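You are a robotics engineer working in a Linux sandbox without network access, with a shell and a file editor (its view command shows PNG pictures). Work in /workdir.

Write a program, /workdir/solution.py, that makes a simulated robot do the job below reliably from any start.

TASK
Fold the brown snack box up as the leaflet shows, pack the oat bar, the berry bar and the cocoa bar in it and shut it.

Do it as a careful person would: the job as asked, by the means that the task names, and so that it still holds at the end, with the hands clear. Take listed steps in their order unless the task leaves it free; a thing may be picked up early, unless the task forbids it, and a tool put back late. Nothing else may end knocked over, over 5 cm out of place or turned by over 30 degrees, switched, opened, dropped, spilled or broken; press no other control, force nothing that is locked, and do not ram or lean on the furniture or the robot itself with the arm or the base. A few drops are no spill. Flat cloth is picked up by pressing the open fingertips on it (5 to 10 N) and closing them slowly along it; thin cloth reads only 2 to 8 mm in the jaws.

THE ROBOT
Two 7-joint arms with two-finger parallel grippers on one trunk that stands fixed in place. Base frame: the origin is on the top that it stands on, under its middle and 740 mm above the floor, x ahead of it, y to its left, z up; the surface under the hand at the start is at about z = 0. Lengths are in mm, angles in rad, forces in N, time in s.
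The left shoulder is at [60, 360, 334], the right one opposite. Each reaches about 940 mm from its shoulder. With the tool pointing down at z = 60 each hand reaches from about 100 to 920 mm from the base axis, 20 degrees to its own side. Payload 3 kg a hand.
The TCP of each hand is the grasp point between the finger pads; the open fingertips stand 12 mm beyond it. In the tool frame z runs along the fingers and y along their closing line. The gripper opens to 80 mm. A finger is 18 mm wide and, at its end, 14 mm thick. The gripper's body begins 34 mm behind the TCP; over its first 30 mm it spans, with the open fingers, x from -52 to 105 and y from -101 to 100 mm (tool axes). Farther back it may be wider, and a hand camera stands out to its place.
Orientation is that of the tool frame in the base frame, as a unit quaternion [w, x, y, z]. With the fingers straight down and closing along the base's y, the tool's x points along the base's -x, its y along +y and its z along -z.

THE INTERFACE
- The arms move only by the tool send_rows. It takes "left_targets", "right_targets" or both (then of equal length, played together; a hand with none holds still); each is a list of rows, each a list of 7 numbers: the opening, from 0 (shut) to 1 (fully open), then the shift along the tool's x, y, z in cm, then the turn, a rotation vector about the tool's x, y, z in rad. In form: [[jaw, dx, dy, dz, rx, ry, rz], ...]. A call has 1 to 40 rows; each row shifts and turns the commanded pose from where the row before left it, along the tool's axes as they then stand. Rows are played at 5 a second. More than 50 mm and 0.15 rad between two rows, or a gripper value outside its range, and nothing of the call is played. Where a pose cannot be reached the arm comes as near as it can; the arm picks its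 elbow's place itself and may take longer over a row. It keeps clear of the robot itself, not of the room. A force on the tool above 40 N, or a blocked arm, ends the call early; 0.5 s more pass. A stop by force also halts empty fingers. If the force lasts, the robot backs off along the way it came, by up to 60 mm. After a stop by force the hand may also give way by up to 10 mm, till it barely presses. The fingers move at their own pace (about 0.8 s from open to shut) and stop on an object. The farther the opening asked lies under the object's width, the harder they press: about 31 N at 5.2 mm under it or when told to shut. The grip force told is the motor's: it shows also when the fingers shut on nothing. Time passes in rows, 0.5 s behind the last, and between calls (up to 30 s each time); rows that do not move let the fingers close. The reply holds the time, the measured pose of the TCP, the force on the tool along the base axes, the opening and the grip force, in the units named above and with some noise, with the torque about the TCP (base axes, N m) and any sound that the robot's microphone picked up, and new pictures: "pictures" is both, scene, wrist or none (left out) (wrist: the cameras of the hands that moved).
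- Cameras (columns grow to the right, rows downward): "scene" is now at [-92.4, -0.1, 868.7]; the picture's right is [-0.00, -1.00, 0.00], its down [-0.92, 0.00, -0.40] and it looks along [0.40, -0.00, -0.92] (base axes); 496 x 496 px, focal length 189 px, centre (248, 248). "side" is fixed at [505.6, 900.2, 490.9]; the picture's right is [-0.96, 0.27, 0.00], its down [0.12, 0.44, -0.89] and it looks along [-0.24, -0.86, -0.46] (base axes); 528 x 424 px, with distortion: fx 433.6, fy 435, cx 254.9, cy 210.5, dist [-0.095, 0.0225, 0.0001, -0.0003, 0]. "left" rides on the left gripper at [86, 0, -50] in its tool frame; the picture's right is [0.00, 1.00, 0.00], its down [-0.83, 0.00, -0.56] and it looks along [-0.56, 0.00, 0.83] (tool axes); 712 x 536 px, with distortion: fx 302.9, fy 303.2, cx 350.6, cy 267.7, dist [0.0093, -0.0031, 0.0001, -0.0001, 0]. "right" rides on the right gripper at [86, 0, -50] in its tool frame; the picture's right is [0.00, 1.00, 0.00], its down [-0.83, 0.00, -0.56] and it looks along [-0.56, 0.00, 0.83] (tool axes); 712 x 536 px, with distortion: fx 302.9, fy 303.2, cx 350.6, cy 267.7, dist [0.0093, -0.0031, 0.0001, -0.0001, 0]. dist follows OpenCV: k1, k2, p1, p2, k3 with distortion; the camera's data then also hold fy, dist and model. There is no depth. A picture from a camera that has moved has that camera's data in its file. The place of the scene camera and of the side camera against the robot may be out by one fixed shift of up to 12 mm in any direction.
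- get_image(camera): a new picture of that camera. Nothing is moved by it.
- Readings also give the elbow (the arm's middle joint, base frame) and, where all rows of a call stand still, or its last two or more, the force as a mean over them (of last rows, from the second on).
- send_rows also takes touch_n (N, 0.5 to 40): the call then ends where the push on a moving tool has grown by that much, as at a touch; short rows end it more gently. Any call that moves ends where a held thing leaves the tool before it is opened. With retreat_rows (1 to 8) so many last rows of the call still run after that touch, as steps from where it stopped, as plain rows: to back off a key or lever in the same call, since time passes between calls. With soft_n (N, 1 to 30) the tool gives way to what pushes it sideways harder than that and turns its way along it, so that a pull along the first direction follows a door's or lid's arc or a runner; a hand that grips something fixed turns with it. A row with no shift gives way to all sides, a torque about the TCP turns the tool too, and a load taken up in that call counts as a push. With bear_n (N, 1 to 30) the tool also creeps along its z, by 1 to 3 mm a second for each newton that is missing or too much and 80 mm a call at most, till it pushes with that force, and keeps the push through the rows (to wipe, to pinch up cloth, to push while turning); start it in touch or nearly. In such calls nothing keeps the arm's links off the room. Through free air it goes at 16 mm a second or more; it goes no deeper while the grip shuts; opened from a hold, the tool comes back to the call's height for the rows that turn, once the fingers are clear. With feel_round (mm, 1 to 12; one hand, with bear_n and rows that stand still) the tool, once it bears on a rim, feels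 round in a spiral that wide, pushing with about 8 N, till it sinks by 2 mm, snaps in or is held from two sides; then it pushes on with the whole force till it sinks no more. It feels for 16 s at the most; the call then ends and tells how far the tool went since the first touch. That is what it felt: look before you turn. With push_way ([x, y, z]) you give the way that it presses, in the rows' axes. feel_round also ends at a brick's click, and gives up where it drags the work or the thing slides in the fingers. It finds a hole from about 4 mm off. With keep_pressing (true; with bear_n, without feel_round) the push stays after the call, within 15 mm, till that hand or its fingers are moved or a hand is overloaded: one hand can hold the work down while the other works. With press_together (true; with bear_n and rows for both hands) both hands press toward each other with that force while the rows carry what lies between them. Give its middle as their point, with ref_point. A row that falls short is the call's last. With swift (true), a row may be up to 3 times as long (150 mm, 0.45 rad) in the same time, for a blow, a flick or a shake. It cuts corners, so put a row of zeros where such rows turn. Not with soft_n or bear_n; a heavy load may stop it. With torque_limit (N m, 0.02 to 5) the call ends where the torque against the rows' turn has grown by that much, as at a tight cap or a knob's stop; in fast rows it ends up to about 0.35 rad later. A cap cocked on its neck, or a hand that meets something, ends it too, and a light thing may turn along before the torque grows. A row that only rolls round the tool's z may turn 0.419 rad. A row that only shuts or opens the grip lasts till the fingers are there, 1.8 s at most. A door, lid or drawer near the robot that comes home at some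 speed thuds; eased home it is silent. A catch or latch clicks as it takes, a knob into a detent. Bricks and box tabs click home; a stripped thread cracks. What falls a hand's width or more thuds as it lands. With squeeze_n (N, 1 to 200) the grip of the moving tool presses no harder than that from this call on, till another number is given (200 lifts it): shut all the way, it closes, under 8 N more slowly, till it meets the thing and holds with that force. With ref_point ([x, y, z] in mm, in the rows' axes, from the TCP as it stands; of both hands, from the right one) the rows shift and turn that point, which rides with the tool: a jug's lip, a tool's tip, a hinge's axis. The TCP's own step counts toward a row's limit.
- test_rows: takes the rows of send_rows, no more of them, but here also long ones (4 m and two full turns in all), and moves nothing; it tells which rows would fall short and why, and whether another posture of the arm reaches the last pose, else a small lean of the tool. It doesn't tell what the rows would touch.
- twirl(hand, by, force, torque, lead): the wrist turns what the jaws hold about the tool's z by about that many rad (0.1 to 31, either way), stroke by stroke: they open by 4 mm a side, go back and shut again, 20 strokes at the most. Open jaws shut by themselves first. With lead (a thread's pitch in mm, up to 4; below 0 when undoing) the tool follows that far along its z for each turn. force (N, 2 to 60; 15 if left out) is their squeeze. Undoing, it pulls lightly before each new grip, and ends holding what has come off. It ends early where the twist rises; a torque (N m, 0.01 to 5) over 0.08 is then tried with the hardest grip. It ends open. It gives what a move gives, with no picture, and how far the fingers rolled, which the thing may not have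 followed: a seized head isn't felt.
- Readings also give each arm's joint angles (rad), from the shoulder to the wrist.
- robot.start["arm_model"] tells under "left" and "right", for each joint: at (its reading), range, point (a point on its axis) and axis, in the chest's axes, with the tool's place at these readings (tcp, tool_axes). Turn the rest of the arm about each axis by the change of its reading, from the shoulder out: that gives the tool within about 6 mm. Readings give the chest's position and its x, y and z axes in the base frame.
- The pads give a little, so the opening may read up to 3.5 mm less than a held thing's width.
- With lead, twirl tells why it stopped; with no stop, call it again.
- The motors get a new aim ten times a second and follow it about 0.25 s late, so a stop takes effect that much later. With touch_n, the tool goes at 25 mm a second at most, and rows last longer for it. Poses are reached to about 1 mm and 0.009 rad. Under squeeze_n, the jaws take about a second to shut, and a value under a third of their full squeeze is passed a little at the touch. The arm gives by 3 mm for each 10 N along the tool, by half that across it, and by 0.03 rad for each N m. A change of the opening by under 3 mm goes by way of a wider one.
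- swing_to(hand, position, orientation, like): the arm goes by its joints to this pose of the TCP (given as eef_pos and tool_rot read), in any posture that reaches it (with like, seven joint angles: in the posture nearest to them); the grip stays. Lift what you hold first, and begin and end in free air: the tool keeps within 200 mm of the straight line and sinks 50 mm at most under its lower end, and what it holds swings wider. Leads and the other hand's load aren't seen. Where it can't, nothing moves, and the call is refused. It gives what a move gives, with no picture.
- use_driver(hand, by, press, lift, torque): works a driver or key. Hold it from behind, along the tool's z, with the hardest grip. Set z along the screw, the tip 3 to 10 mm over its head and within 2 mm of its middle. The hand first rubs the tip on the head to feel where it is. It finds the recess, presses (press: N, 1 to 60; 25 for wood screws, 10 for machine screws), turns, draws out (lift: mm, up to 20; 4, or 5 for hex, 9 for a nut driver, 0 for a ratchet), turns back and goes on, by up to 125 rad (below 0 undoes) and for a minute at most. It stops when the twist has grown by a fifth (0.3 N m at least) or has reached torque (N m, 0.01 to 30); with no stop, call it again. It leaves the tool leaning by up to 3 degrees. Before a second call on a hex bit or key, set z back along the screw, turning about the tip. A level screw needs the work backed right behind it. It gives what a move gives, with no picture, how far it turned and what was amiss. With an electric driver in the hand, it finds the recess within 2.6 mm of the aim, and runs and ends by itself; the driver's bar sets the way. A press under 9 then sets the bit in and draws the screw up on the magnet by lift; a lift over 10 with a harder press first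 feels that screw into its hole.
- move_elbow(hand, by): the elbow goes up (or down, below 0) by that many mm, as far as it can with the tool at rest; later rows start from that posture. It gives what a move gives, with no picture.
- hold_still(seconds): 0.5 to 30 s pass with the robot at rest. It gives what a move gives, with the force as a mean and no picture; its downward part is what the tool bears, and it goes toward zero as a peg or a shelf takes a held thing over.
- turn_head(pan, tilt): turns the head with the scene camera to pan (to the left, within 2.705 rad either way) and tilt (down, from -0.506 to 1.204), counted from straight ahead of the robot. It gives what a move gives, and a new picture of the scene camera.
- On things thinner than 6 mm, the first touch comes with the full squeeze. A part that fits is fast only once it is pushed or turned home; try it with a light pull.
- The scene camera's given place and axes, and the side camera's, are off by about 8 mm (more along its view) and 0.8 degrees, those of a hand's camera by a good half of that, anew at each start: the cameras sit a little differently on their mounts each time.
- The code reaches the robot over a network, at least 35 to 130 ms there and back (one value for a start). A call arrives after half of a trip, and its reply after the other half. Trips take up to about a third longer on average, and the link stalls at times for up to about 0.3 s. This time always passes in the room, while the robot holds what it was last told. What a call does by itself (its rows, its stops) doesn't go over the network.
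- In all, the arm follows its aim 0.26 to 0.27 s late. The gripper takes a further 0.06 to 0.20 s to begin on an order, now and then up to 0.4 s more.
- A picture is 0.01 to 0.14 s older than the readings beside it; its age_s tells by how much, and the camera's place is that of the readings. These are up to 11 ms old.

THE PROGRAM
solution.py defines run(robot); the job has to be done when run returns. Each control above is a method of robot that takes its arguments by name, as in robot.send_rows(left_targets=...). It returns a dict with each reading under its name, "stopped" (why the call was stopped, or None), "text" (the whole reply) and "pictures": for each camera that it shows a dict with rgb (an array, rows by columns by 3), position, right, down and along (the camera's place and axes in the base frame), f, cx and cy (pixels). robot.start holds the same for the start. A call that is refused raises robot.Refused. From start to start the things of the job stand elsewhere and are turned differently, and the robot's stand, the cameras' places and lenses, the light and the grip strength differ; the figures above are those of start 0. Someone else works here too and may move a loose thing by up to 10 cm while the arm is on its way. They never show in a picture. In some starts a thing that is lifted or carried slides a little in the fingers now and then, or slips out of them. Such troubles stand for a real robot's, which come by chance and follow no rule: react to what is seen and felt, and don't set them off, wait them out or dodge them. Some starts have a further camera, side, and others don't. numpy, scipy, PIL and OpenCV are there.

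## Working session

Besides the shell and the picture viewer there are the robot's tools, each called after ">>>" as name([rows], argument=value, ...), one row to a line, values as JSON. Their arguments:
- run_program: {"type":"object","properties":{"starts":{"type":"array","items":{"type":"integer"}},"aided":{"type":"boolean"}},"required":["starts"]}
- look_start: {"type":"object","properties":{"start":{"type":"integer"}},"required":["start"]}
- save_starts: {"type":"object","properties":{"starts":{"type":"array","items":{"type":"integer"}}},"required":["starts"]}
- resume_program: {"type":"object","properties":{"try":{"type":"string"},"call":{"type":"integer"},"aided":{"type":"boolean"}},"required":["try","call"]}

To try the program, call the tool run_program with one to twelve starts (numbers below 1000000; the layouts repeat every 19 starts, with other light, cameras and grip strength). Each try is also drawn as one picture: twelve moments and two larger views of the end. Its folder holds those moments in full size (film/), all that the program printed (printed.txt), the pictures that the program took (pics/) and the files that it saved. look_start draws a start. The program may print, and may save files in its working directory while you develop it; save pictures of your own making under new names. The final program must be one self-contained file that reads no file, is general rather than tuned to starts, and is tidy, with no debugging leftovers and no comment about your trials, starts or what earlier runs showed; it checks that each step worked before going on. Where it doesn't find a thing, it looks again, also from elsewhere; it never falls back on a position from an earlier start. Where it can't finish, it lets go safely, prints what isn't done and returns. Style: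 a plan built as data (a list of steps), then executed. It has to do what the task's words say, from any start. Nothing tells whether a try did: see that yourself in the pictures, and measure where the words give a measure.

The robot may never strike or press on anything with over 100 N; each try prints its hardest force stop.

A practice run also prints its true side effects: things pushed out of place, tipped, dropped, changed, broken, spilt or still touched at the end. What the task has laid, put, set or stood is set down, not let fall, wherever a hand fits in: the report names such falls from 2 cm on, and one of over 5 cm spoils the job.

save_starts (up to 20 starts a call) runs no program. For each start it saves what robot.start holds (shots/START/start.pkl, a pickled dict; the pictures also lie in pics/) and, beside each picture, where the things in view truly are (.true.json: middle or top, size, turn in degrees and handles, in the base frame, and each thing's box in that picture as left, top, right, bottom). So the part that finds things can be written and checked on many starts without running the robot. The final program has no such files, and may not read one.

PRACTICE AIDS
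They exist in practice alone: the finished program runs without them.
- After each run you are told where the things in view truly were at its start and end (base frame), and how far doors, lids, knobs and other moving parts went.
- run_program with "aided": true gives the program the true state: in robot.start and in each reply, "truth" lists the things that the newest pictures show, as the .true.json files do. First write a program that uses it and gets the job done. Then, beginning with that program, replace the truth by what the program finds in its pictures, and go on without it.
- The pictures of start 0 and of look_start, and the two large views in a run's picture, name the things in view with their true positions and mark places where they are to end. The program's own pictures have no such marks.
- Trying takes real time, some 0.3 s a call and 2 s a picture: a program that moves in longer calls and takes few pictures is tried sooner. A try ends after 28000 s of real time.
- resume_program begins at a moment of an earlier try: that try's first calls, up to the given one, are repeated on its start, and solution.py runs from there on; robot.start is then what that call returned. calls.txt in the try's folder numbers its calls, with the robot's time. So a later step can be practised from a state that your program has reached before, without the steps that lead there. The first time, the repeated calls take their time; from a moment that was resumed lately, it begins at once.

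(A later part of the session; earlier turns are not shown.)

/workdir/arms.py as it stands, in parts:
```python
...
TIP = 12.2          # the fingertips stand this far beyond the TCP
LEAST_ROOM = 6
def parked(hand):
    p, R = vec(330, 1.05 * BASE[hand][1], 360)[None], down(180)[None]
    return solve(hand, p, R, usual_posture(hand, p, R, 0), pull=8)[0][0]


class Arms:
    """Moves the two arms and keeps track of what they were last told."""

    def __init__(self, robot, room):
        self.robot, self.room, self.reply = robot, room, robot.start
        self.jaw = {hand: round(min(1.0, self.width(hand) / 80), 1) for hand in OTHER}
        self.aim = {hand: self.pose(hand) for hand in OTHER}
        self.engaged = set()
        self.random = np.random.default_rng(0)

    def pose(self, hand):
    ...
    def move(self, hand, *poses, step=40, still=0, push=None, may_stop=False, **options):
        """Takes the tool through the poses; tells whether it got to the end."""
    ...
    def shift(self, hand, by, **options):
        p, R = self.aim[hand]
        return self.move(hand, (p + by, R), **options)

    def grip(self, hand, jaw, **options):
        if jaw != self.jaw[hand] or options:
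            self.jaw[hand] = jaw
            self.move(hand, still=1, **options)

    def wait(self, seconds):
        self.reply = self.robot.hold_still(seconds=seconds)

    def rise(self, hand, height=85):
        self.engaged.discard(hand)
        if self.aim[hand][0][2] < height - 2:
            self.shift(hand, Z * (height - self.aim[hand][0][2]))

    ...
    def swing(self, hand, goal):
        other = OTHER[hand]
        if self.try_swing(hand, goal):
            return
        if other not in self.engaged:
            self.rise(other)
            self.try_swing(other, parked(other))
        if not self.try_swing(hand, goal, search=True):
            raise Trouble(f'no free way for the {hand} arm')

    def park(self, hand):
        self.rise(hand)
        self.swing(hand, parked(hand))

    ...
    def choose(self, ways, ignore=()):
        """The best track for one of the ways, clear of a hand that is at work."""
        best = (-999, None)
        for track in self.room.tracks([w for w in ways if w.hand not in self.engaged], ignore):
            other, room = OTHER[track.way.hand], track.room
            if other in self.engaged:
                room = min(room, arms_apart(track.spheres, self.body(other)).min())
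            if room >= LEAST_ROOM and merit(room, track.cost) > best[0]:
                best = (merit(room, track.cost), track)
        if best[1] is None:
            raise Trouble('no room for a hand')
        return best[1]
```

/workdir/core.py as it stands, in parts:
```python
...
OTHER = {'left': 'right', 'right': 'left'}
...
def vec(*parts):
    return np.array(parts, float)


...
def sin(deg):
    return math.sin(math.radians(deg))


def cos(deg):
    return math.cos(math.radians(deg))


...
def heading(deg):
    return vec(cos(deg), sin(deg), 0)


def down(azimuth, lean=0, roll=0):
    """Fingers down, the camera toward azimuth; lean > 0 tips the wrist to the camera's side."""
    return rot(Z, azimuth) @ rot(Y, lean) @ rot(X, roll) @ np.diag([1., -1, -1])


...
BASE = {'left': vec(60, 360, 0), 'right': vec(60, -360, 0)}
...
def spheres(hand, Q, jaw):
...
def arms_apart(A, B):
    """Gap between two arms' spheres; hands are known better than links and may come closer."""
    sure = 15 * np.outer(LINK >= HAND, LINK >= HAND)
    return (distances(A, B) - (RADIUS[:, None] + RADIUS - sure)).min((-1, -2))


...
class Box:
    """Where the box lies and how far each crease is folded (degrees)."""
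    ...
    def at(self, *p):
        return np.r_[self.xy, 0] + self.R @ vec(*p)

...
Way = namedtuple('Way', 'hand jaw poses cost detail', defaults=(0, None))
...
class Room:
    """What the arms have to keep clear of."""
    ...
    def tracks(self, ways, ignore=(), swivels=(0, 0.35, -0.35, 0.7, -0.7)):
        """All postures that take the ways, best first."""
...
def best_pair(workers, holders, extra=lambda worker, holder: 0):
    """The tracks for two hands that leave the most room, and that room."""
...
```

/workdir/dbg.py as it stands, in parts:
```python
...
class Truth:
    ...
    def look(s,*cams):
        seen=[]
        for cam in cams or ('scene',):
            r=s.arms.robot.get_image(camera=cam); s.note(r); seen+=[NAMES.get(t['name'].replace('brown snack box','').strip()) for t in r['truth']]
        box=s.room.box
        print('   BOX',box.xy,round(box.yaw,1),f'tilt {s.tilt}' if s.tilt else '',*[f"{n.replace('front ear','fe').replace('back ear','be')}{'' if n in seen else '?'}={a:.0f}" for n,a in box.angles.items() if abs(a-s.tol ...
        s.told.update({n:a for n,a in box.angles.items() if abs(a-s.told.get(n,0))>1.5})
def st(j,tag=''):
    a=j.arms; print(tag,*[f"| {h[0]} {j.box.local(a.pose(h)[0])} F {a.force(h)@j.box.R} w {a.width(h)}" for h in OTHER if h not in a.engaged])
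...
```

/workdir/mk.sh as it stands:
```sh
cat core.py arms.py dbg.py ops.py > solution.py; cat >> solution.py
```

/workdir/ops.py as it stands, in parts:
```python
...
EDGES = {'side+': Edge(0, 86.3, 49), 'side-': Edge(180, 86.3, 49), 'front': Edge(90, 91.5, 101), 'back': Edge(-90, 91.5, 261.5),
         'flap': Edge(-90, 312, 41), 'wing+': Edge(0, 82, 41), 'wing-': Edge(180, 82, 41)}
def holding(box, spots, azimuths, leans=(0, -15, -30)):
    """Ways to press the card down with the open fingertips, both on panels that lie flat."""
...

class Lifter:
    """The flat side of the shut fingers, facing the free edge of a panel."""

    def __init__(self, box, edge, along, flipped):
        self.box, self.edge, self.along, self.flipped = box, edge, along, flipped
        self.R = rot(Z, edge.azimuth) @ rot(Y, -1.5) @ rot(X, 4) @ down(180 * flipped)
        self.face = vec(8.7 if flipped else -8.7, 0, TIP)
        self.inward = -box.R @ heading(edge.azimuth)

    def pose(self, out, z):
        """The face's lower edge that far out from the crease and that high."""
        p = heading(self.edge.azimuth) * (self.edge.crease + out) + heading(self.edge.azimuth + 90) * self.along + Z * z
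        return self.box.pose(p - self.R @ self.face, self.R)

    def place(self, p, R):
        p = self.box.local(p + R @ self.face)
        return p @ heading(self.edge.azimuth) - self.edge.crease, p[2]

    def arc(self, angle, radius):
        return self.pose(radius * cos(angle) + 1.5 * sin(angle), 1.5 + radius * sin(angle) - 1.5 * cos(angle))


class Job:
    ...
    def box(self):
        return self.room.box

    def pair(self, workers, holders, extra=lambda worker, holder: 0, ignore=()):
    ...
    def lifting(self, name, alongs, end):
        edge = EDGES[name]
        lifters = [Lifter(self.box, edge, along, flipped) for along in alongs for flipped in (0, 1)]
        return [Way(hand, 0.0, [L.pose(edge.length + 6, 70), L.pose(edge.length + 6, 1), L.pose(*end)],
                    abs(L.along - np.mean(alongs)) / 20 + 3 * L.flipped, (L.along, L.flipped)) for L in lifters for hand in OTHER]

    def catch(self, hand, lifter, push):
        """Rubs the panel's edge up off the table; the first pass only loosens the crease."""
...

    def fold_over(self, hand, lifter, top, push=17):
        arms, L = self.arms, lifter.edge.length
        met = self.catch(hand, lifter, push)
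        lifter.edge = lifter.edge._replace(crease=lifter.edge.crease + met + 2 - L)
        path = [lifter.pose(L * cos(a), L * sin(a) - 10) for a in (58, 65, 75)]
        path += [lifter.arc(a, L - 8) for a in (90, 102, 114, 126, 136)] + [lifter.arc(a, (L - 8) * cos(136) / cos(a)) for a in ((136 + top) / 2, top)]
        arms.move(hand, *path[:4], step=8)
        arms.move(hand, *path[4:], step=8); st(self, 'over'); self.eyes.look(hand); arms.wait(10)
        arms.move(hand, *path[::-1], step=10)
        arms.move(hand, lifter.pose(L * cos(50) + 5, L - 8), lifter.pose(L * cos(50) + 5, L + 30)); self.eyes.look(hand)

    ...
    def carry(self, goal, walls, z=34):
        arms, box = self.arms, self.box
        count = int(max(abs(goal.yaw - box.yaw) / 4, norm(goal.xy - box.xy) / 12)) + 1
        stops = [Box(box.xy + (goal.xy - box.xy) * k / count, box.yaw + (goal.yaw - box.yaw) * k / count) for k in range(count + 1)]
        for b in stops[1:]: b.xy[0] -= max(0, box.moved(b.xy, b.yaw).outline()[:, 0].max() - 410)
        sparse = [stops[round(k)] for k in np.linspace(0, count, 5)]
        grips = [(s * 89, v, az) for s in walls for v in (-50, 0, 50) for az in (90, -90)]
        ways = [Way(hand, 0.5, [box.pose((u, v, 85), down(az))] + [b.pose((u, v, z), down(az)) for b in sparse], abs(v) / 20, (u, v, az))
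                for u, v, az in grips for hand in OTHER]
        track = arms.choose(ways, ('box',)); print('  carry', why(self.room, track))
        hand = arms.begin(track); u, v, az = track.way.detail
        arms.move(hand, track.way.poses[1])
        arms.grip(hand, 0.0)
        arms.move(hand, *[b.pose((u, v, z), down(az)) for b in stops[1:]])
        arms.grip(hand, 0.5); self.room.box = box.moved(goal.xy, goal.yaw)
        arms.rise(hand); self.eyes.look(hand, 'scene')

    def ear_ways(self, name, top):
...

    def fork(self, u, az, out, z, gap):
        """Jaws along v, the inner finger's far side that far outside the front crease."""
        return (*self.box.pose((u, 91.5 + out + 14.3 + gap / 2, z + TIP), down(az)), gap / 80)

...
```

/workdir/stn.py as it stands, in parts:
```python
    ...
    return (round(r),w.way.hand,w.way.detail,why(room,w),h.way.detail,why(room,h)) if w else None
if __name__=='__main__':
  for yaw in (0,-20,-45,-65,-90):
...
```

>>> resume_program(try="runs/060_start8", call=104, aided=true)

```text
start 8: the program crashed; ended at 206 s after 20 calls; force stops 0; side effects: none; picture: runs/064_start8/film.png
truly, at the start (base frame, mm): brown snack box middle [180.0, -29.0, 2.0], turned -177.0 degrees; oat bar middle [523.0, 417.0, 10.0], turned -24.0 degrees; brown snack box inside top [180.0, -30.0, 3.0], turned -177.0 degrees; berry bar middle [302.0, 453.0, 10.0], turned 119.0 degrees; cocoa bar middle [376.0, -563.0, 10.0], turned -75.0 degrees; battery pack middle [500.0, 270.0, 13.0], turned -168.0 degrees; leaflet middle [415.0, -79.0, 133.0], turned -89.0 degrees; charging chart middle [761.0, -50.0, 133.0], turned 90.0 degrees; brown snack box left back ear middle [297.0, -137.0, 2.0], turned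 to 0.0 degrees (shut 90.0, open 0.0); brown snack box left lid wing middle [294.0, -251.0, 2.0], turned to 0.0 degrees (shut 90.0, open 0.0); brown snack box left side middle [290.0, -22.0, 2.0], turned to 0.0 degrees (shut 90.0, open 0.0); brown snack box left front ear middle [283.0, 95.0, 2.0], turned to -0.0 degrees (shut 90.0, open 0.0)
truly, at the end (base frame, mm): brown snack box middle [274.0, 0.0, 2.0], turned 180.0 degrees; oat bar middle [523.0, 417.0, 10.0], turned -24.0 degrees; brown snack box inside top [274.0, -2.0, 3.0], turned 180.0 degrees; berry bar middle [302.0, 453.0, 10.0], turned 119.0 degrees; cocoa bar middle [376.0, -563.0, 10.0], turned -75.0 degrees; brown snack box left front ear middle [336.0, 89.0, 29.0], turned to 87.1 degrees (shut 90.0, open 0.0); brown snack box right side middle [188.0, 0.0, 25.0], turned to 89.6 degrees (shut 90.0, open 0.0); brown snack box front wall middle [275.0, 115.0, 2.0], turned to 0.0 degrees (shut 90.0, open 0.0); brown snack box wall top middle [275.0, 142.0, 2.0], turned to 0.1 degrees (shut 90.0, open 0.0); brown snack box right back ear middle [170.0, -108.0, 25.0], turned to -40.1 degrees (shut 90.0, open 0.0); brown snack box inner wall middle [275.0, 168.0, 2.0], turned to -0.0 degrees (shut 90.0, open 0.0); brown snack box back wall middle [274.0, -115.0, 2.0], turned to 0.1 degrees (shut 90.0, open 0.0); brown snack box left side middle [364.0, -1.0, 25.0], turned to 82.3 degrees (shut 90.0, open 0.0); brown snack box right front ear middle [175.0, 114.0, 25.0], turned to -28.1 degrees (shut 90.0, open 0.0); brown snack box left back ear middle [373.0, -114.0, 23.0], turned to -21.2 degrees (shut 90.0, open 0.0); brown snack box lid middle [273.0, -225.0, 2.0], turned to -0.1 degrees (shut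 90.0, open 0.0)
truly, parts that move: brown snack box left back ear turns from 90 (shut) to 0 (open) degrees: 0 at the start, -21.2 to 0 on the way, -21.2 at the end; brown snack box left lid wing turns from 90 (shut) to 0 (open) degrees: 0 at the start, 0 to 0 on the way, 0 at the end; brown snack box left side turns from 90 (shut) to 0 (open) degrees: 0 at the start, 0 to 93.1 on the way, 82.3 at the end; brown snack box left front ear turns from 90 (shut) to 0 (open) degrees: -0 at the start, -21.2 to 159.2 on the way, 87.1 at the end; brown snack box right side turns from 90 (shut) to 0 (open) degrees: 89.7 at the start, 89.6 to 89.7 on the way, 89.6 at the end; brown snack box right front ear turns from 90 (shut) to 0 (open) degrees: -28.2 at the start, -28.2 to -28.1 on the way, -28.1 at the end; brown snack box front wall turns from 90 (shut) to 0 (open) degrees: 0.1 at the start, -0 to 0.1 on the way, 0 at the end; brown snack box wall top turns from 90 (shut) to 0 (open) degrees: 0 at the start, 0 to 0.1 on the way, 0.1 at the end
   BOX [274.4  -0.6] -0.3  side+=89 side-=90 fe+=-21 fe-=-28 be+=-21 be-=-40
  pair 23 ('left', (0,), {'box': 22, 'easel': 23}) ('right', (-50, -50, 180, 0), {})
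   swing off [-0.12, 0.0, 0.11, 0.0, -0.04, -0.0, 0.04]
part | l [ 64.1 149.5  21.9] F [-0.3  0.7  0.5] w 0.1
   BOX [274.4  -0.4] -0.3  side+=93 fe+=38
over | l [62.7 63.8 28.1] F [ 0.6  0.8 -0.2] w 0.1
   BOX [274.5  -0.4] -0.2  side+=82 fe+=159
   BOX [274.4  -0.4] -0.3  fe+=87
  pair -11 ('right', (0,), {'mast': 10, 'box': 20}) ('left', (50, 115, 180, -20), {'box': 3})
Traceback (most recent call last):
  File "solution.py", line 829, in run
    for n in ('front ear+','front ear-','back ear+','back ear-'): j.ear(n,160,1)
                                                                  ~~~~~^^^^^^^^^
  File "solution.py", line 785, in ear
    hand, detail = self.pair(*options)
                   ~~~~~~~~~^^^^^^^^^^
  File "solution.py", line 664, in pair
    raise Trouble('no room for both hands')
<run_path>.Trouble: no room for both hands
real 50 {'get_image': [6, 8.2], 'swing_to': [3, 11.6], 'send_rows': [10, 21.9], 'hold_still': [1, 1.9]}
```

```bash
cd /workdir; cat s4.py | head -30; cat > s5.py <<'E'
import sys
src=open('core.py').read()+open('arms.py').read()+open('ops.py').read()
exec(src)
class J(Job):
    def __init__(s): s.room=Room(); s.room.easel=(vec(512,-100),0)
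j=J()
for n in ('back ear+','back ear-','front ear+','front ear-'):
  for x in (276,286):
    out=[]
    for y in ((30,60,90,120) if n[0]=='b' else (-30,-60,-90,-120)):
        j.room.box=Box((x,y),0,{'side+':88,'side-':88,'front ear+':-15,'front ear-':-15,'back ear+':-15 if n[0]=='b' else 86,'back ear-':-15 if n[0]=='b' else 86})
        (w,h,e),peg=j.ear_ways(n,160)
        W,H,r=best_pair(j.room.tracks(w,('box',)),j.room.tracks(h),e)
        out.append(f"{y}:{r:.0f}"+(f" {W.way.hand[0]}{W.way.detail}{H.way.detail}".replace(' ','') if W else ''))
    print(n,x,*out,sep=' | ',flush=True)
E
time python3 s5.py
```

```text
from solution import *
j=Job.__new__(Job); j.room=Room(); j.room.easel=(vec(512,-50),0)
A={'side+':77,'side-':77,'front ear+':86,'front ear-':86,'back ear+':86,'back ear-':86}
for x,y,yaw in [(x,y,0) for x in (260,284) for y in (-60,-30,0,40)]:
    j.room.box=Box((x,y),yaw,A); print(x,y,yaw)
    H=j.room.tracks(holding(j.box,[(u,v) for u in (-20,0,20) for v in (-58,-45)],(-90,),(0,)),('box',))
    for W in (j.fork_ways(),j.lifting('front',(-12,0,12),(-42,50))):
        w,h,r=best_pair(j.room.tracks(W,('box',)),H)
        if w: print('  ',round(r),why(j.room,w),why(j.room,h))
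back ear+ | 276 | 30:-999 | 60:-999 | 90:-999 | 120:-999
back ear+ | 286 | 30:-999 | 60:-999 | 90:-999 | 120:-999
back ear- | 276 | 30:23l(180,)(50,-210,135,-20) | 60:17l(180,)(50,-210,0,0) | 90:17l(0,)(50,-210,180,-20) | 120:10l(0,)(50,-210,315,0)
back ear- | 286 | 30:15l(180,)(50,-210,135,-20) | 60:14l(180,)(50,-210,135,-20) | 90:26r(0,)(0,115,180,-20) | 120:23r(-15,)(50,50,0,0)
front ear+ | 276 | -30:-999 | -60:-999 | -90:-999 | -120:-999
front ear+ | 286 | -30:-999 | -60:-999 | -90:-999 | -120:-999
front ear- | 276 | -30:-9r(15,)(50,50,180,-20) | -60:9l(0,)(20,-50,315,0) | -90:9l(0,)(20,-50,315,0) | -120:4l(0,)(20,-50,315,0)
front ear- | 286 | -30:-11r(180,)(50,50,180,-20) | -60:10l(180,)(20,-50,0,0) | -90:9l(0,)(20,-50,315,0) | -120:9l(0,)(20,-50,315,0)
real	1m7.161s
user	1m1.898s
sys	0m4.830s
```

```bash
cd /workdir; python3 - <<'E'
s=open('ops.py').read()
a=s.index("    def fork(self, u, az, out, z, gap):"); 
s=s[:a]+'''    def fork(self, u, az, inner, outer, z):
        """Jaws along v, their pads that far outside the front crease."""
        return (*self.box.pose((u, 91.5 + (inner + outer) / 2, z + TIP), down(az)), (outer - inner) / 80)

    def fork_ways(self):
        return [Way(hand, 0.5, [self.fork(u, az, out, out + 40, z)[:2] for out, z in ((65, 110), (65, 72), (-25, 50), (-30, 20))], abs(u) / 10, (u, az))
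                for u in (-48, -25, 0, 25, 48) for az in (0, 180) for hand in OTHER]

    def front_wall(self):
        arms = self.arms
        hand, detail = self.pair(self.lifting('front', (-12, 0, 12), (-42, 50)),
                                 holding(self.box, [(u, -58) for u in (-20, 0, 20)], (-90,), (0,)), ignore=('box',))
        self.eyes.look(hand)
        lifter = Lifter(self.box, EDGES['front'], *detail); L = 101
        self.catch(hand, lifter, 12); self.eyes.look(hand)
        arms.move(hand, *[lifter.pose(L * cos(a), L * sin(a) - 14) for a in (55, 68, 80, 88)], step=10); st(self); self.eyes.look(hand)
        over = [lifter.pose(*chain(80, t, t / 5, 35)) for t in (30, 42, 54, 66, 78)]
        arms.move(hand, *over[:3], step=8); st(self); self.eyes.look(hand)
        arms.move(hand, *over[3:], step=8); st(self); self.eyes.look(hand); arms.wait(2)
        arms.move(hand, *over[3:0:-1], lifter.pose(10, 85), lifter.pose(35, 85), lifter.pose(45, 115), step=15); self.eyes.look(hand)
        arms.rise(OTHER[hand])

    def roll_over(self):
        arms = self.arms
        hand, (u, az) = self.pair(self.fork_ways(), holding(self.box, [(u, v) for u in (-20, 0, 20) for v in (-118, -170)], (90, -90), (0, -20)),
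                                  lambda w, h: abs(h.detail[1] + 118) / 8)
        self.eyes.look(hand)
        def go(*points, **kw):
            arms.move(hand, *[self.fork(u, az, *p) for p in points], step=8, **kw); st(self); self.eyes.look(hand)
        def behind(*angles):
            out, z = chain(*angles, 36); return out + 14.3, out + 54.3, z
        f, t, i = (self.box.angles[n] for n in ('front', 'top', 'inner'))
        first = behind(f, t, i)
        arms.move(hand, self.fork(u, az, first[0] + 12, first[1] + 12, first[2]))
        go(first, behind((f + 83) / 2, t + 3, i + 1), behind(83, t + 12, i + 4))
        go(behind(84, 72, 13), behind(85, 80, 15))
        go((-23, 9, 44), (-23, 5, 38))
        go((-25, 2, 28), (-26, 2, 20))
        go((-17, 2, 20))
        arms.move(hand, self.fork(u, az, -3.5, -3.5, 20), still=3); st(self); self.eyes.look(hand)
        arms.grip(hand, 0.4); self.eyes.look(hand)
        arms.rise(hand); arms.rise(OTHER[hand])
'''
s=s.replace("class Lifter:",'''def chain(front, top, inner, along):
    """A point on the inner wall's outside, as distance from the front crease and height."""
    total = front + top + inner
    return (47 * heading(front) + 7.1 * heading(front + top) + along * heading(total) + 1.5 * heading(total - 90) + 1.5 * Y)[:2]


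class Lifter:''')
open('ops.py','w').write(s)
E
sh mk.sh <<'E'
def run(robot):
    j=Job(robot); j.eyes.look('scene','left','right')
    j.front_wall(); j.roll_over()
    j.eyes.look('scene','left','right')
E
```

```text
(no output)
```

>>> resume_program(try="runs/057_start8", call=254, aided=true)

```text
start 8: the program ran to its end; ended at 501 s after 61 calls; force stops 0; side effects: none; picture: runs/065_start8/film.png
truly, at the start (base frame, mm): brown snack box middle [180.0, -29.0, 2.0], turned -177.0 degrees; oat bar middle [523.0, 417.0, 10.0], turned -24.0 degrees; brown snack box inside top [180.0, -30.0, 3.0], turned -177.0 degrees; berry bar middle [302.0, 453.0, 10.0], turned 119.0 degrees; cocoa bar middle [376.0, -563.0, 10.0], turned -75.0 degrees; battery pack middle [500.0, 270.0, 13.0], turned -168.0 degrees; leaflet middle [415.0, -79.0, 133.0], turned -89.0 degrees; charging chart middle [761.0, -50.0, 133.0], turned 90.0 degrees; brown snack box left back ear middle [297.0, -137.0, 2.0], turned to 0.0 degrees (shut 90.0, open 0.0); brown snack box left lid wing middle [294.0, -251.0, 2.0], turned to 0.0 degrees (shut 90.0, open 0.0); brown snack box left side middle [290.0, -22.0, 2.0], turned to 0.0 degrees (shut 90.0, open 0.0); brown snack box left front ear middle [283.0, 95.0, 2.0], turned to -0.0 degrees (shut 90.0, open 0.0)
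truly, at the end (base frame, mm): brown snack box middle [289.0, -58.0, 2.0], turned -180.0 degrees; oat bar middle [523.0, 417.0, 10.0], turned -24.0 degrees; brown snack box inside top [289.0, -60.0, 3.0], turned -180.0 degrees; berry bar middle [302.0, 453.0, 10.0], turned 119.0 degrees; cocoa bar middle [376.0, -563.0, 10.0], turned -75.0 degrees; brown snack box wall top middle [289.0, 31.0, 50.0], turned to 70.1 degrees (shut 90.0, open 0.0); brown snack box inner wall middle [289.0, 26.0, 28.0], turned to 106.5 degrees (shut 90.0, open 0.0); brown snack box front wall middle [289.0, 34.0, 25.0], turned to 89.6 degrees (shut 90.0, open 0.0); brown snack box left front ear middle [347.0, 31.0, 26.0], turned to 89.8 degrees (shut 90.0, open 0.0); brown snack box left back ear middle [350.0, -148.0, 26.0], turned to 86.3 degrees (shut 90.0, open 0.0); brown snack box back wall middle [290.0, -173.0, 2.0], turned to -0.0 degrees (shut 90.0, open 0.0); brown snack box right front ear middle [231.0, 30.0, 26.0], turned to 89.8 degrees (shut 90.0, open 0.0); brown snack box right back ear middle [229.0, -149.0, 26.0], turned to 85.0 degrees (shut 90.0, open 0.0); brown snack box left side middle [377.0, -58.0, 25.0], turned to 88.2 degrees (shut 90.0, open 0.0); brown snack box lid middle [290.0, -283.0, 2.0], turned to 0.0 degrees (shut 90.0, open 0.0); brown snack box right side middle [202.0, -58.0, 25.0], turned to 88.2 degrees (shut 90.0, open 0.0)
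truly, parts that move: brown snack box left back ear turns from 90 (shut) to 0 (open) degrees: 0 at the start, 0 to 86.4 on the way, 86.3 at the end; brown snack box left lid wing turns from 90 (shut) to 0 (open) degrees: 0 at the start, 0 to 0.1 on the way, 0.1 at the end; brown snack box left side turns from 90 (shut) to 0 (open) degrees: 0 at the start, 0 to 90.1 on the way, 88.2 at the end; brown snack box left front ear turns from 90 (shut) to 0 (open) degrees: -0 at the start, -0 to 112.2 on the way, 89.8 at the end; brown snack box right back ear turns from 90 (shut) to 0 (open) degrees: 85 at the start, 85 to 85 on the way, 85 at the end; brown snack box back wall turns from 90 (shut) to 0 (open) degrees: 0.2 at the start, -0.1 to 0.3 on the way, -0 at the end; brown snack box wall top turns from 90 (shut) to 0 (open) degrees: -0.6 at the start, -0.6 to 97.5 on the way, 70.1 at the end; brown snack box inner wall turns from 90 (shut) to 0 (open) degrees: -0.2 at the start, -0.4 to 106.7 on the way, 106.5 at the end
   BOX [288.8 -58. ] 0.0  side+=79 side-=76 fe+=87 fe-=85 be+=86 be-=85 front=4
  pair 17 ('left', (-12, 0), {'joints': 23}) ('right', (0, -58, -90, 0), {'joints': 23, 'box': 12})
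   swing off [-0.08, -0.0, 0.08, -0.0, -0.02, 0.0, 0.01]
   BOX [289.2 -58.2] -0.0 
 edge 99.0 1.1 [ 1.6 13.6  6.3] up [90.4 35.7] [2.4 4.5 0.6]
   BOX [289.3 -58. ] 0.1  front=5
 edge 98.7 1.1 [ 2.  11.   4.8] up [77.7 54.7] [-0.9  3.2 -0.2]
   BOX [289.4 -58. ] 0.2  front=31 top=9 inner=8
 | l [ 12.9 103.   99.5] F [1.3 1.1 1.7] w 0.1
   BOX [289.4 -58. ] 0.2  fe-=87 front=81 top=12
 | l [13.1 74.6 89.3] F [-1.1  2.8  4.7] w 0.1
   BOX [289.4 -58. ] 0.2  fe+=112 fe-=106 front=94 top=26 inner=13
 | l [13.8 64.7 72.4] F [-0.  -0.8  6.9] w 0.1
   BOX [289.4 -58. ] 0.2  side+=81 side-=81 fe+=109 fe-=111 top=60
   BOX [289.6 -58. ] 0.2  side+=79 fe+=88 fe-=85 front=51 top=32 inner=2
  pair 26 ('left', (25, 180), {'box': -9}) ('right', (20, -118, 90, -20), {})
   swing off [-0.1, 0.0, 0.11, -0.0, 0.04, 0.01, -0.03]
   swing off [-0.08, -0.0, 0.08, 0.0, 0.0, 0.0, -0.0]
   BOX [289.5 -57.7] 0.2 
 | l [ 24.7 104.9  94.7] F [ 0.7  1.4 -0.7] w 39.7
   BOX [289.5 -57.7] 0.2  fe-=89 front=85 top=41 inner=3
 | l [25.6 86.7 66.5] F [ 1.7 -0.9  3.8] w 40.0
   BOX [289.5 -57.7] 0.2  side+=85 fe+=95 fe-=95 front=88 top=70 inner=17
 | l [25.6 81.3 53.9] F [ 1.  -0.5  5.1] w 28.1
   BOX [289.5 -57.7] 0.2  side+=90 fe+=91 fe-=91 top=96
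 | l [25.1 79.3 32.6] F [0.1 0.1 5.1] w 28.2
   BOX [289.5 -57.7] 0.2  inner=49
 | l [25.4 82.6 32.2] F [ 1.2 -2.2  4.7] w 21.0
   BOX [289.5 -57.7] 0.2  inner=61
 | l [25.2 86.3 33.5] F [-2.2 -3.4  7.1] w 13.2
   BOX [289.4 -57.5] 0.3  side+=88 top=73 inner=98
   BOX [289.4 -57.5] 0.3  top=70 inner=107
   BOX [289.4 -58. ] 0.2  side-=88
real 115 {'get_image': [21, 27.8], 'swing_to': [6, 11.9], 'send_rows': [33, 70.2], 'hold_still': [1, 3.1]}
```

```bash
cd /workdir; tail -14 runs/065_start8/calls.txt; sh mk.sh <<'E'
def run(robot):
    j=Job(robot); j.eyes.look('scene','left','right'); a=j.arms; h='left'
    a.jaw[h]=0
    for k in range(3):
        a.shift(h,-3*Z,still=2); st(j); j.eyes.look(h)
    a.grip(h,0.4); j.eyes.look(h); a.rise(h); j.eyes.look(h); a.grip(h,0)
    R=a.aim[h][1]
    a.move(h,(j.box.at(25,88,70),R)); a.move(h,still=10,bear_n=20); st(j); j.eyes.look(h)
    a.rise(h,120); j.eyes.look(h,'scene')
E
```

```text
302 492.1 s get_image
303 494.1 s send_rows
304 494.1 s get_image
305 495.4 s send_rows
306 495.5 s get_image
307 496.9 s send_rows
308 497.0 s get_image
309 499.0 s send_rows
310 499.1 s get_image
311 500.1 s send_rows
312 501.0 s send_rows
313 501.1 s get_image
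314 501.2 s get_image
315 501.2 s get_image
```

>>> resume_program(try="runs/065_start8", call=308, aided=true)

```text
start 8: the program ran to its end; ended at 510 s after 20 calls; force stops 0; side effects: sb box back is still touched; picture: runs/066_start8/film.png
truly, at the start (base frame, mm): brown snack box middle [180.0, -29.0, 2.0], turned -177.0 degrees; oat bar middle [523.0, 417.0, 10.0], turned -24.0 degrees; brown snack box inside top [180.0, -30.0, 3.0], turned -177.0 degrees; berry bar middle [302.0, 453.0, 10.0], turned 119.0 degrees; cocoa bar middle [376.0, -563.0, 10.0], turned -75.0 degrees; battery pack middle [500.0, 270.0, 13.0], turned -168.0 degrees; leaflet middle [415.0, -79.0, 133.0], turned -89.0 degrees; charging chart middle [761.0, -50.0, 133.0], turned 90.0 degrees; brown snack box left back ear middle [297.0, -137.0, 2.0], turned to 0.0 degrees (shut 90.0, open 0.0); brown snack box left lid wing middle [294.0, -251.0, 2.0], turned to 0.0 degrees (shut 90.0, open 0.0); brown snack box left side middle [290.0, -22.0, 2.0], turned to 0.0 degrees (shut 90.0, open 0.0); brown snack box left front ear middle [283.0, 95.0, 2.0], turned to -0.0 degrees (shut 90.0, open 0.0)
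truly, at the end (base frame, mm): brown snack box middle [290.0, -58.0, 2.0], turned -180.0 degrees; oat bar middle [523.0, 417.0, 10.0], turned -24.0 degrees; brown snack box inside top [290.0, -60.0, 3.0], turned -180.0 degrees; berry bar middle [302.0, 453.0, 10.0], turned 119.0 degrees; cocoa bar middle [376.0, -563.0, 10.0], turned -75.0 degrees; brown snack box back wall middle [290.0, -173.0, 1.0], turned to -0.1 degrees (shut 90.0, open 0.0); brown snack box left back ear middle [350.0, -148.0, 25.0], turned to 86.3 degrees (shut 90.0, open 0.0); brown snack box wall top middle [290.0, 31.0, 49.0], turned to 86.1 degrees (shut 90.0, open 0.0); brown snack box right back ear middle [229.0, -149.0, 25.0], turned to 85.0 degrees (shut 90.0, open 0.0); brown snack box inner wall middle [290.0, 27.0, 26.0], turned to 93.0 degrees (shut 90.0, open 0.0); brown snack box front wall middle [290.0, 34.0, 25.0], turned to 89.4 degrees (shut 90.0, open 0.0); brown snack box left front ear middle [347.0, 31.0, 26.0], turned to 89.6 degrees (shut 90.0, open 0.0); brown snack box lid middle [290.0, -283.0, 2.0], turned to 0.6 degrees (shut 90.0, open 0.0); brown snack box right front ear middle [232.0, 30.0, 26.0], turned to 89.6 degrees (shut 90.0, open 0.0); brown snack box left lid wing middle [391.0, -286.0, 2.0], turned to 0.1 degrees (shut 90.0, open 0.0); brown snack box left side middle [377.0, -58.0, 25.0], turned to 89.1 degrees (shut 90.0, open 0.0)
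truly, parts that move: brown snack box left back ear turns from 90 (shut) to 0 (open) degrees: 0 at the start, 0 to 86.4 on the way, 86.3 at the end; brown snack box left lid wing turns from 90 (shut) to 0 (open) degrees: 0 at the start, 0 to 0.1 on the way, 0.1 at the end; brown snack box left side turns from 90 (shut) to 0 (open) degrees: 0 at the start, 0 to 90 on the way, 89.1 at the end; brown snack box left front ear turns from 90 (shut) to 0 (open) degrees: -0 at the start, -0 to 114.3 on the way, 89.6 at the end; brown snack box right back ear turns from 90 (shut) to 0 (open) degrees: 85 at the start, 85 to 85 on the way, 85 at the end; brown snack box back wall turns from 90 (shut) to 0 (open) degrees: 0.2 at the start, -0.1 to 0.3 on the way, -0.1 at the end; brown snack box wall top turns from 90 (shut) to 0 (open) degrees: -0.6 at the start, -0.6 to 96.7 on the way, 86.1 at the end; brown snack box inner wall turns from 90 (shut) to 0 (open) degrees: -0.2 at the start, -0.4 to 105.9 on the way, 93 at the end
   BOX [289.7 -57.6] 0.1  side+=88 fe+=90 fe-=90 be+=86 be-=85 front=90 top=74 inner=106
 | l [24.9 88.  33.7] F [-2.3  2.7 14.8] w 9.3 | r [  20.3 -123.4   17.1] F [-2.5  1.4 24.7] w 79.6
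   BOX [289.6 -58.1] 0.2 
 | l [25.  88.4 33.5] F [-4.5  3.5 20.8] w 9.3 | r [  20.2 -123.    17.1] F [-2.5  1.  24.5] w 79.6
   BOX [289.6 -58.1] 0.2 
 | l [25.1 88.3 33.4] F [-6.   5.8 33.1] w 9.3 | r [  20.2 -123.1   17.1] F [-3.4  1.6 24.8] w 79.6
   BOX [289.6 -58.1] 0.2 
   BOX [289.6 -58.1] 0.2  top=76 inner=102
   BOX [289.6 -58.1] 0.2 
   > heard: click, click
 | l [26.2 85.8 62.4] F [-5.7  0.6 18.2] w 0.0 | r [  20.3 -123.1   17.1] F [-2.3  2.1 24.9] w 79.7
   BOX [289.9 -58. ] 0.0  top=86 inner=93
   BOX [289.9 -58. ] 0.0 
real 117 {'get_image': [11, 14.1], 'send_rows': [9, 19.6]}
```

```bash
cd /workdir; python3 - <<'E'
s=open('ops.py').read()
s=s.replace("    def fold_over(self",'''    def lid_part(self, name, top):
        arms, edge = self.arms, EDGES[name]
        if name == 'flap':
            ways, spots, azimuths = self.lifting(name, (-30, 0, 30), (-25, 12)), [(u, v) for u in (-15, 0, 15) for v in (-170, -200)], (90, -90)
        else:
            s = 1 if name[-1] == '+' else -1
            ways, azimuths = self.lifting(name, [s * v for v in (-270, -240, -210)], (-25, 12)), (0, 25, -25, 180, 155, 205)
            spots = [(-s * d, v) for d in (30, 55) for v in (-245, -215, -185, -160)]
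        hand, detail = self.pair(ways, holding(self.box, spots, azimuths))
        self.eyes.look(hand)
        self.fold_over(hand, Lifter(self.box, edge, *detail), top)
        arms.rise(OTHER[hand])

    def fold_over(self''')
s=s.replace('''        arms.grip(hand, 0.4); self.eyes.look(hand)
        arms.rise(hand); arms.rise(OTHER[hand])''','''        arms.grip(hand, 0.4); arms.rise(hand); arms.grip(hand, 0.0)
        arms.move(hand, self.box.pose((u, 88, 70), down(az))); arms.move(hand, still=10, bear_n=20); self.eyes.look(hand)
        arms.rise(hand); arms.rise(OTHER[hand])''')
open('ops.py','w').write(s)
E
cat > s5.py <<'E'
exec(open('core.py').read()+open('arms.py').read()+open('ops.py').read())
class Done(Exception): pass
class J(Job):
    def __init__(s): s.room=Room(); s.room.easel=(vec(512,-60),0); s.arms=None
    def pair(s,w,h,extra=lambda a,b:0,ignore=()):
        W,H,r=best_pair(s.room.tracks(w,('box',)),s.room.tracks(h,ignore),extra)
        raise Done(f"{r:.0f}"+(f" {W.way.hand[0]}{W.way.detail}{H.way.detail}".replace(' ','') if W else ''))
j=J()
TRAY={n:88 for n in ('side+','side-','front ear+','front ear-','back ear+','back ear-','front','top','inner')}
if __name__=='__main__':
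 for n,A in (('wing+',{}),('wing-',{'wing+':92}),('flap',{'wing+':92,'wing-':92})):
  for x in (255,280):
    out=[]
    for y in (120,160,200,240):
        j.room.box=Box((x,y),0,{**TRAY,**A})
        try: j.lid_part(n,160)
        except Done as e: out.append(f'{y}:{e}')
    print(n,x,*out,sep=' | ',flush=True)
E
time python3 s5.py
```

```text
wing+ | 255 | 120:2r(-240,1)(-55,-160,-25,0) | 160:2r(-240,1)(-30,-160,155,0) | 200:2r(-240,1)(-55,-160,155,0) | 240:2r(-240,1)(-30,-160,155,0)
wing+ | 280 | 120:-999 | 160:-999 | 200:-999 | 240:-999
wing- | 255 | 120:7l(270,0)(55,-245,180,-30) | 160:3r(240,0)(30,-160,25,0) | 200:9r(270,0)(30,-160,25,0) | 240:4r(210,1)(55,-245,180,-30)
wing- | 280 | 120:7l(240,0)(55,-245,180,-30) | 160:7r(240,0)(30,-160,25,0) | 200:13r(270,0)(30,-160,25,0) | 240:16r(270,1)(30,-160,25,0)
flap | 255 | 120:-20l(-30,0)(15,-170,-90,-30) | 160:-20l(-30,1)(15,-170,-90,-30) | 200:5r(30,0)(-15,-170,90,0) | 240:15r(30,0)(-15,-170,90,0)
flap | 280 | 120:-20l(-30,1)(15,-170,-90,-30) | 160:3r(30,0)(-15,-170,90,0) | 200:11r(30,0)(-15,-170,90,0) | 240:14r(0,0)(-15,-170,90,0)
real	0m24.325s
user	0m22.886s
sys	0m1.311s
```

```bash
cd /workdir; tail -1 runs/066_start8/calls.txt; sh mk.sh <<'E'
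def run(robot):
    j=Job(robot); j.room.box=Box(angles={'side-':88,'front ear-':90,'back ear-':85}); j.eyes.look('scene','left','right')
    j.arms.rise('right')
    j.carry(Box((232,200),0),(1,-1)); j.lid_part('wing+',160)
    j.carry(Box((282,225),0),(1,-1)); j.lid_part('wing-',165); j.lid_part('flap',168)
    j.eyes.look('scene','left','right')
E
```

```text
328 510.3 s get_image
```

>>> resume_program(try="runs/066_start8", call=328, aided=true)

```text
start 8: the program crashed; ended at 526 s after 11 calls; force stops 0; side effects: sb box right side is still touched; picture: runs/067_start8/film.png
truly, at the start (base frame, mm): brown snack box middle [180.0, -29.0, 2.0], turned -177.0 degrees; oat bar middle [523.0, 417.0, 10.0], turned -24.0 degrees; brown snack box inside top [180.0, -30.0, 3.0], turned -177.0 degrees; berry bar middle [302.0, 453.0, 10.0], turned 119.0 degrees; cocoa bar middle [376.0, -563.0, 10.0], turned -75.0 degrees; battery pack middle [500.0, 270.0, 13.0], turned -168.0 degrees; leaflet middle [415.0, -79.0, 133.0], turned -89.0 degrees; charging chart middle [761.0, -50.0, 133.0], turned 90.0 degrees; brown snack box left back ear middle [297.0, -137.0, 2.0], turned to 0.0 degrees (shut 90.0, open 0.0); brown snack box left lid wing middle [294.0, -251.0, 2.0], turned to 0.0 degrees (shut 90.0, open 0.0); brown snack box left side middle [290.0, -22.0, 2.0], turned to 0.0 degrees (shut 90.0, open 0.0); brown snack box left front ear middle [283.0, 95.0, 2.0], turned to -0.0 degrees (shut 90.0, open 0.0)
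truly, at the end (base frame, mm): brown snack box middle [233.0, 180.0, 2.0], turned -180.0 degrees; oat bar middle [523.0, 417.0, 10.0], turned -24.0 degrees; brown snack box inside top [233.0, 179.0, 3.0], turned -180.0 degrees; berry bar middle [302.0, 453.0, 10.0], turned 119.0 degrees; brown snack box right front ear middle [176.0, 269.0, 25.0], turned to 89.6 degrees (shut 90.0, open 0.0); brown snack box right side middle [147.0, 180.0, 25.0], turned to 89.5 degrees (shut 90.0, open 0.0); brown snack box inner wall middle [233.0, 265.0, 26.0], turned to 93.0 degrees (shut 90.0, open 0.0); brown snack box wall top middle [233.0, 269.0, 49.0], turned to 86.1 degrees (shut 90.0, open 0.0); brown snack box front wall middle [233.0, 272.0, 25.0], turned to 89.4 degrees (shut 90.0, open 0.0); brown snack box right back ear middle [173.0, 90.0, 25.0], turned to 85.0 degrees (shut 90.0, open 0.0); brown snack box left side middle [320.0, 180.0, 25.0], turned to 89.0 degrees (shut 90.0, open 0.0); brown snack box back wall middle [233.0, 65.0, 2.0], turned to -0.0 degrees (shut 90.0, open 0.0); brown snack box left back ear middle [294.0, 90.0, 25.0], turned to 86.3 degrees (shut 90.0, open 0.0); brown snack box right lid wing middle [133.0, -48.0, 2.0], turned to 0.1 degrees (shut 90.0, open 0.0); brown snack box lid middle [234.0, -45.0, 2.0], turned to 0.0 degrees (shut 90.0, open 0.0); brown snack box left lid wing middle [334.0, -48.0, 2.0], turned to 0.1 degrees (shut 90.0, open 0.0)
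truly, parts that move: brown snack box left back ear turns from 90 (shut) to 0 (open) degrees: 0 at the start, 0 to 86.3 on the way, 86.3 at the end; brown snack box left lid wing turns from 90 (shut) to 0 (open) degrees: 0 at the start, 0 to 0.1 on the way, 0.1 at the end; brown snack box left side turns from 90 (shut) to 0 (open) degrees: 0 at the start, 0 to 89.1 on the way, 89 at the end; brown snack box left front ear turns from 90 (shut) to 0 (open) degrees: -0 at the start, -0 to -0 on the way, -0 at the end; brown snack box inner wall turns from 90 (shut) to 0 (open) degrees: 105.9 at the start, 93 to 105.9 on the way, 93 at the end; brown snack box back wall turns from 90 (shut) to 0 (open) degrees: -0.1 at the start, -0.1 to -0 on the way, -0 at the end; brown snack box front wall turns from 90 (shut) to 0 (open) degrees: 89.8 at the start, 89.4 to 90.5 on the way, 89.4 at the end; brown snack box wall top turns from 90 (shut) to 0 (open) degrees: 74.4 at the start, 74.4 to 86.1 on the way, 86.1 at the end
   BOX [289.8 -58. ] 0.0  side+=89 side-=89 fe-?=90 be+=86 be-=85 front=89 top=86 inner=93
  carry ('right', (-89, 50, -90), {})
   > right hand out of reach, approached as far as the arm can: row 22 (row 22: the arm would meet the robot's body; short by
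Traceback (most recent call last):
  File "solution.py", line 855, in run
    j.carry(Box((232,200),0),(1,-1)); j.lid_part('wing+',160)
    ~~~~~~~^^^^^^^^^^^^^^^^^^^^^^^^^
  File "solution.py", line 778, in carry
    arms.move(hand, *[b.pose((u, v, z), down(az)) for b in stops[1:]])
    ~~~~~~~~~^^^^^^^^^^^^^^^^^^^^^^^^^^^^^^^^^^^^^^^^^^^^^^^^^^^^^^^^^
  File "solution.py", line 429, in move
    raise Trouble(f'the {hand} hand was stopped: {stopped}')
<run_path>.Trouble: the right hand was stopped: out of reach
real 48 {'get_image': [3, 3.3], 'send_rows': [6, 15.6], 'swing_to': [2, 4.2]}
```

```bash
cd /workdir; python3 - <<'E'
s=open('ops.py').read()
s=s.replace("for b in sparse], abs(v) / 20, (u, v, az))","for b in sparse], abs(v) / 20 + max(0, *(-np.sign(BASE[hand][1]) * b.at(u, v, 0)[1] - 100 for b in sparse)) / 4, (u, v, az))")
s=s.replace("for b in stops[1:]])\n        arms.grip(hand, 0.5)","for b in stops[1:]], may_stop=True)\n        arms.grip(hand, 0.5)")
open('ops.py','w').write(s)
E
tail -1 runs/067_start8/calls.txt; sh mk.sh <<'E'
def run(robot):
    j=Job(robot); j.room.box=Box(angles={'side-':88,'front ear-':90,'front ear+':90,'back ear-':85}); j.eyes.look('scene','left','right')
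    j.arms.grip('right',0.5); j.arms.rise('right')
    j.lid_part('wing+',160)
    j.carry(Box((282,225),0),(1,-1)); j.lid_part('wing-',165); j.lid_part('flap',168)
    j.eyes.look('scene','left','right')
E
```

```text
339 526.5 s send_rows
```

>>> resume_program(try="runs/067_start8", call=339, aided=true)

```text
start 8: the program crashed; ended at 529 s after 5 calls; force stops 0; side effects: none; picture: runs/068_start8/film.png
truly, at the start (base frame, mm): brown snack box middle [180.0, -29.0, 2.0], turned -177.0 degrees; oat bar middle [523.0, 417.0, 10.0], turned -24.0 degrees; brown snack box inside top [180.0, -30.0, 3.0], turned -177.0 degrees; berry bar middle [302.0, 453.0, 10.0], turned 119.0 degrees; cocoa bar middle [376.0, -563.0, 10.0], turned -75.0 degrees; battery pack middle [500.0, 270.0, 13.0], turned -168.0 degrees; leaflet middle [415.0, -79.0, 133.0], turned -89.0 degrees; charging chart middle [761.0, -50.0, 133.0], turned 90.0 degrees; brown snack box left back ear middle [297.0, -137.0, 2.0], turned to 0.0 degrees (shut 90.0, open 0.0); brown snack box left lid wing middle [294.0, -251.0, 2.0], turned to 0.0 degrees (shut 90.0, open 0.0); brown snack box left side middle [290.0, -22.0, 2.0], turned to 0.0 degrees (shut 90.0, open 0.0); brown snack box left front ear middle [283.0, 95.0, 2.0], turned to -0.0 degrees (shut 90.0, open 0.0)
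truly, at the end (base frame, mm): brown snack box middle [233.0, 180.0, 2.0], turned -180.0 degrees; oat bar middle [523.0, 417.0, 10.0], turned -24.0 degrees; brown snack box inside top [233.0, 179.0, 3.0], turned -180.0 degrees; berry bar middle [302.0, 453.0, 10.0], turned 119.0 degrees; brown snack box right front ear middle [176.0, 269.0, 25.0], turned to 89.6 degrees (shut 90.0, open 0.0); brown snack box right side middle [147.0, 180.0, 25.0], turned to 89.5 degrees (shut 90.0, open 0.0); brown snack box wall top middle [233.0, 269.0, 49.0], turned to 86.1 degrees (shut 90.0, open 0.0); brown snack box inner wall middle [233.0, 265.0, 26.0], turned to 93.1 degrees (shut 90.0, open 0.0); brown snack box front wall middle [233.0, 272.0, 25.0], turned to 89.4 degrees (shut 90.0, open 0.0); brown snack box right back ear middle [173.0, 90.0, 25.0], turned to 85.0 degrees (shut 90.0, open 0.0); brown snack box left side middle [320.0, 180.0, 25.0], turned to 89.0 degrees (shut 90.0, open 0.0); brown snack box back wall middle [233.0, 65.0, 2.0], turned to -0.0 degrees (shut 90.0, open 0.0); brown snack box left back ear middle [294.0, 90.0, 25.0], turned to 86.3 degrees (shut 90.0, open 0.0); brown snack box right lid wing middle [133.0, -48.0, 2.0], turned to 0.1 degrees (shut 90.0, open 0.0); brown snack box lid middle [234.0, -45.0, 2.0], turned to 0.0 degrees (shut 90.0, open 0.0); brown snack box left lid wing middle [334.0, -48.0, 2.0], turned to 0.1 degrees (shut 90.0, open 0.0)
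truly, parts that move: brown snack box left back ear turns from 90 (shut) to 0 (open) degrees: 0 at the start, 0 to 86.3 on the way, 86.3 at the end; brown snack box left lid wing turns from 90 (shut) to 0 (open) degrees: 0 at the start, 0 to 0.1 on the way, 0.1 at the end; brown snack box left side turns from 90 (shut) to 0 (open) degrees: 0 at the start, 0 to 89.1 on the way, 89 at the end; brown snack box left front ear turns from 90 (shut) to 0 (open) degrees: -0 at the start, -0 to -0 on the way, -0 at the end; brown snack box back wall turns from 90 (shut) to 0 (open) degrees: -0.1 at the start, -0.1 to -0 on the way, -0 at the end; brown snack box wall top turns from 90 (shut) to 0 (open) degrees: 86.1 at the start, 86.1 to 86.1 on the way, 86.1 at the end; brown snack box right back ear turns from 90 (shut) to 0 (open) degrees: 85 at the start, 85 to 85 on the way, 85 at the end; brown snack box inner wall turns from 90 (shut) to 0 (open) degrees: 93 at the start, 93 to 93.1 on the way, 93.1 at the end
   BOX [233.3 180.3] 0.1  side+=89 side-=90 fe+?=90 fe-=90 be+=86 be-=85 front=89 top=86 inner=93
   > right hand out of reach, approached as far as the arm can: row 1 (row 1: the arm would meet the other arm; short by 9.0 
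Traceback (most recent call last):
  File "solution.py", line 854, in run
    j.arms.grip('right',0.5); j.arms.rise('right')
                              ~~~~~~~~~~~^^^^^^^^^
  File "solution.py", line 447, in rise
    self.shift(hand, Z * (height - self.aim[hand][0][2]))
    ~~~~~~~~~~^^^^^^^^^^^^^^^^^^^^^^^^^^^^^^^^^^^^^^^^^^^
  File "solution.py", line 434, in shift
    return self.move(hand, (p + by, R), **options)
           ~~~~~~~~~^^^^^^^^^^^^^^^^^^^^^^^^^^^^^^
  File "solution.py", line 429, in move
    raise Trouble(f'the {hand} hand was stopped: {stopped}')
<run_path>.Trouble: the right hand was stopped: out of reach
real 30 {'get_image': [3, 4.5], 'send_rows': [2, 2.6]}
```

```bash
cd /workdir; python3 - <<'E'
s=open('arms.py').read()
old=s[s.index("            other, room = OTHER[track.way.hand], track.room"):s.index("            if room >= LEAST_ROOM and merit")]
s=s.replace(old,'''            other = OTHER[track.way.hand]
            body = self.body(other) if other in self.engaged else spheres(other, PARKED[other][None], 1)[0]
            room = min(track.room, arms_apart(track.spheres, body).min())
''')
s=s.replace("\n\nclass Arms:","\n\nPARKED = {hand: parked(hand) for hand in OTHER}\n\n\nclass Arms:").replace("parked(other))","PARKED[other])").replace("self.swing(hand, parked(hand))","self.swing(hand, PARKED[hand])")
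open('arms.py','w').write(s)
E
sh mk.sh <<'E'
def run(robot):
    j=Job(robot); j.room.box=Box(angles={'side-':88,'front ear-':90,'back ear-':85}); j.eyes.look('scene','left','right')
    j.arms.rise('right')
    j.carry(Box((232,170),0),(1,-1)); j.lid_part('wing+',160)
    j.carry(Box((282,225),0),(1,-1)); j.lid_part('wing-',165); j.lid_part('flap',168)
    j.eyes.look('scene','left','right')
E
```

```text
(no output)
```

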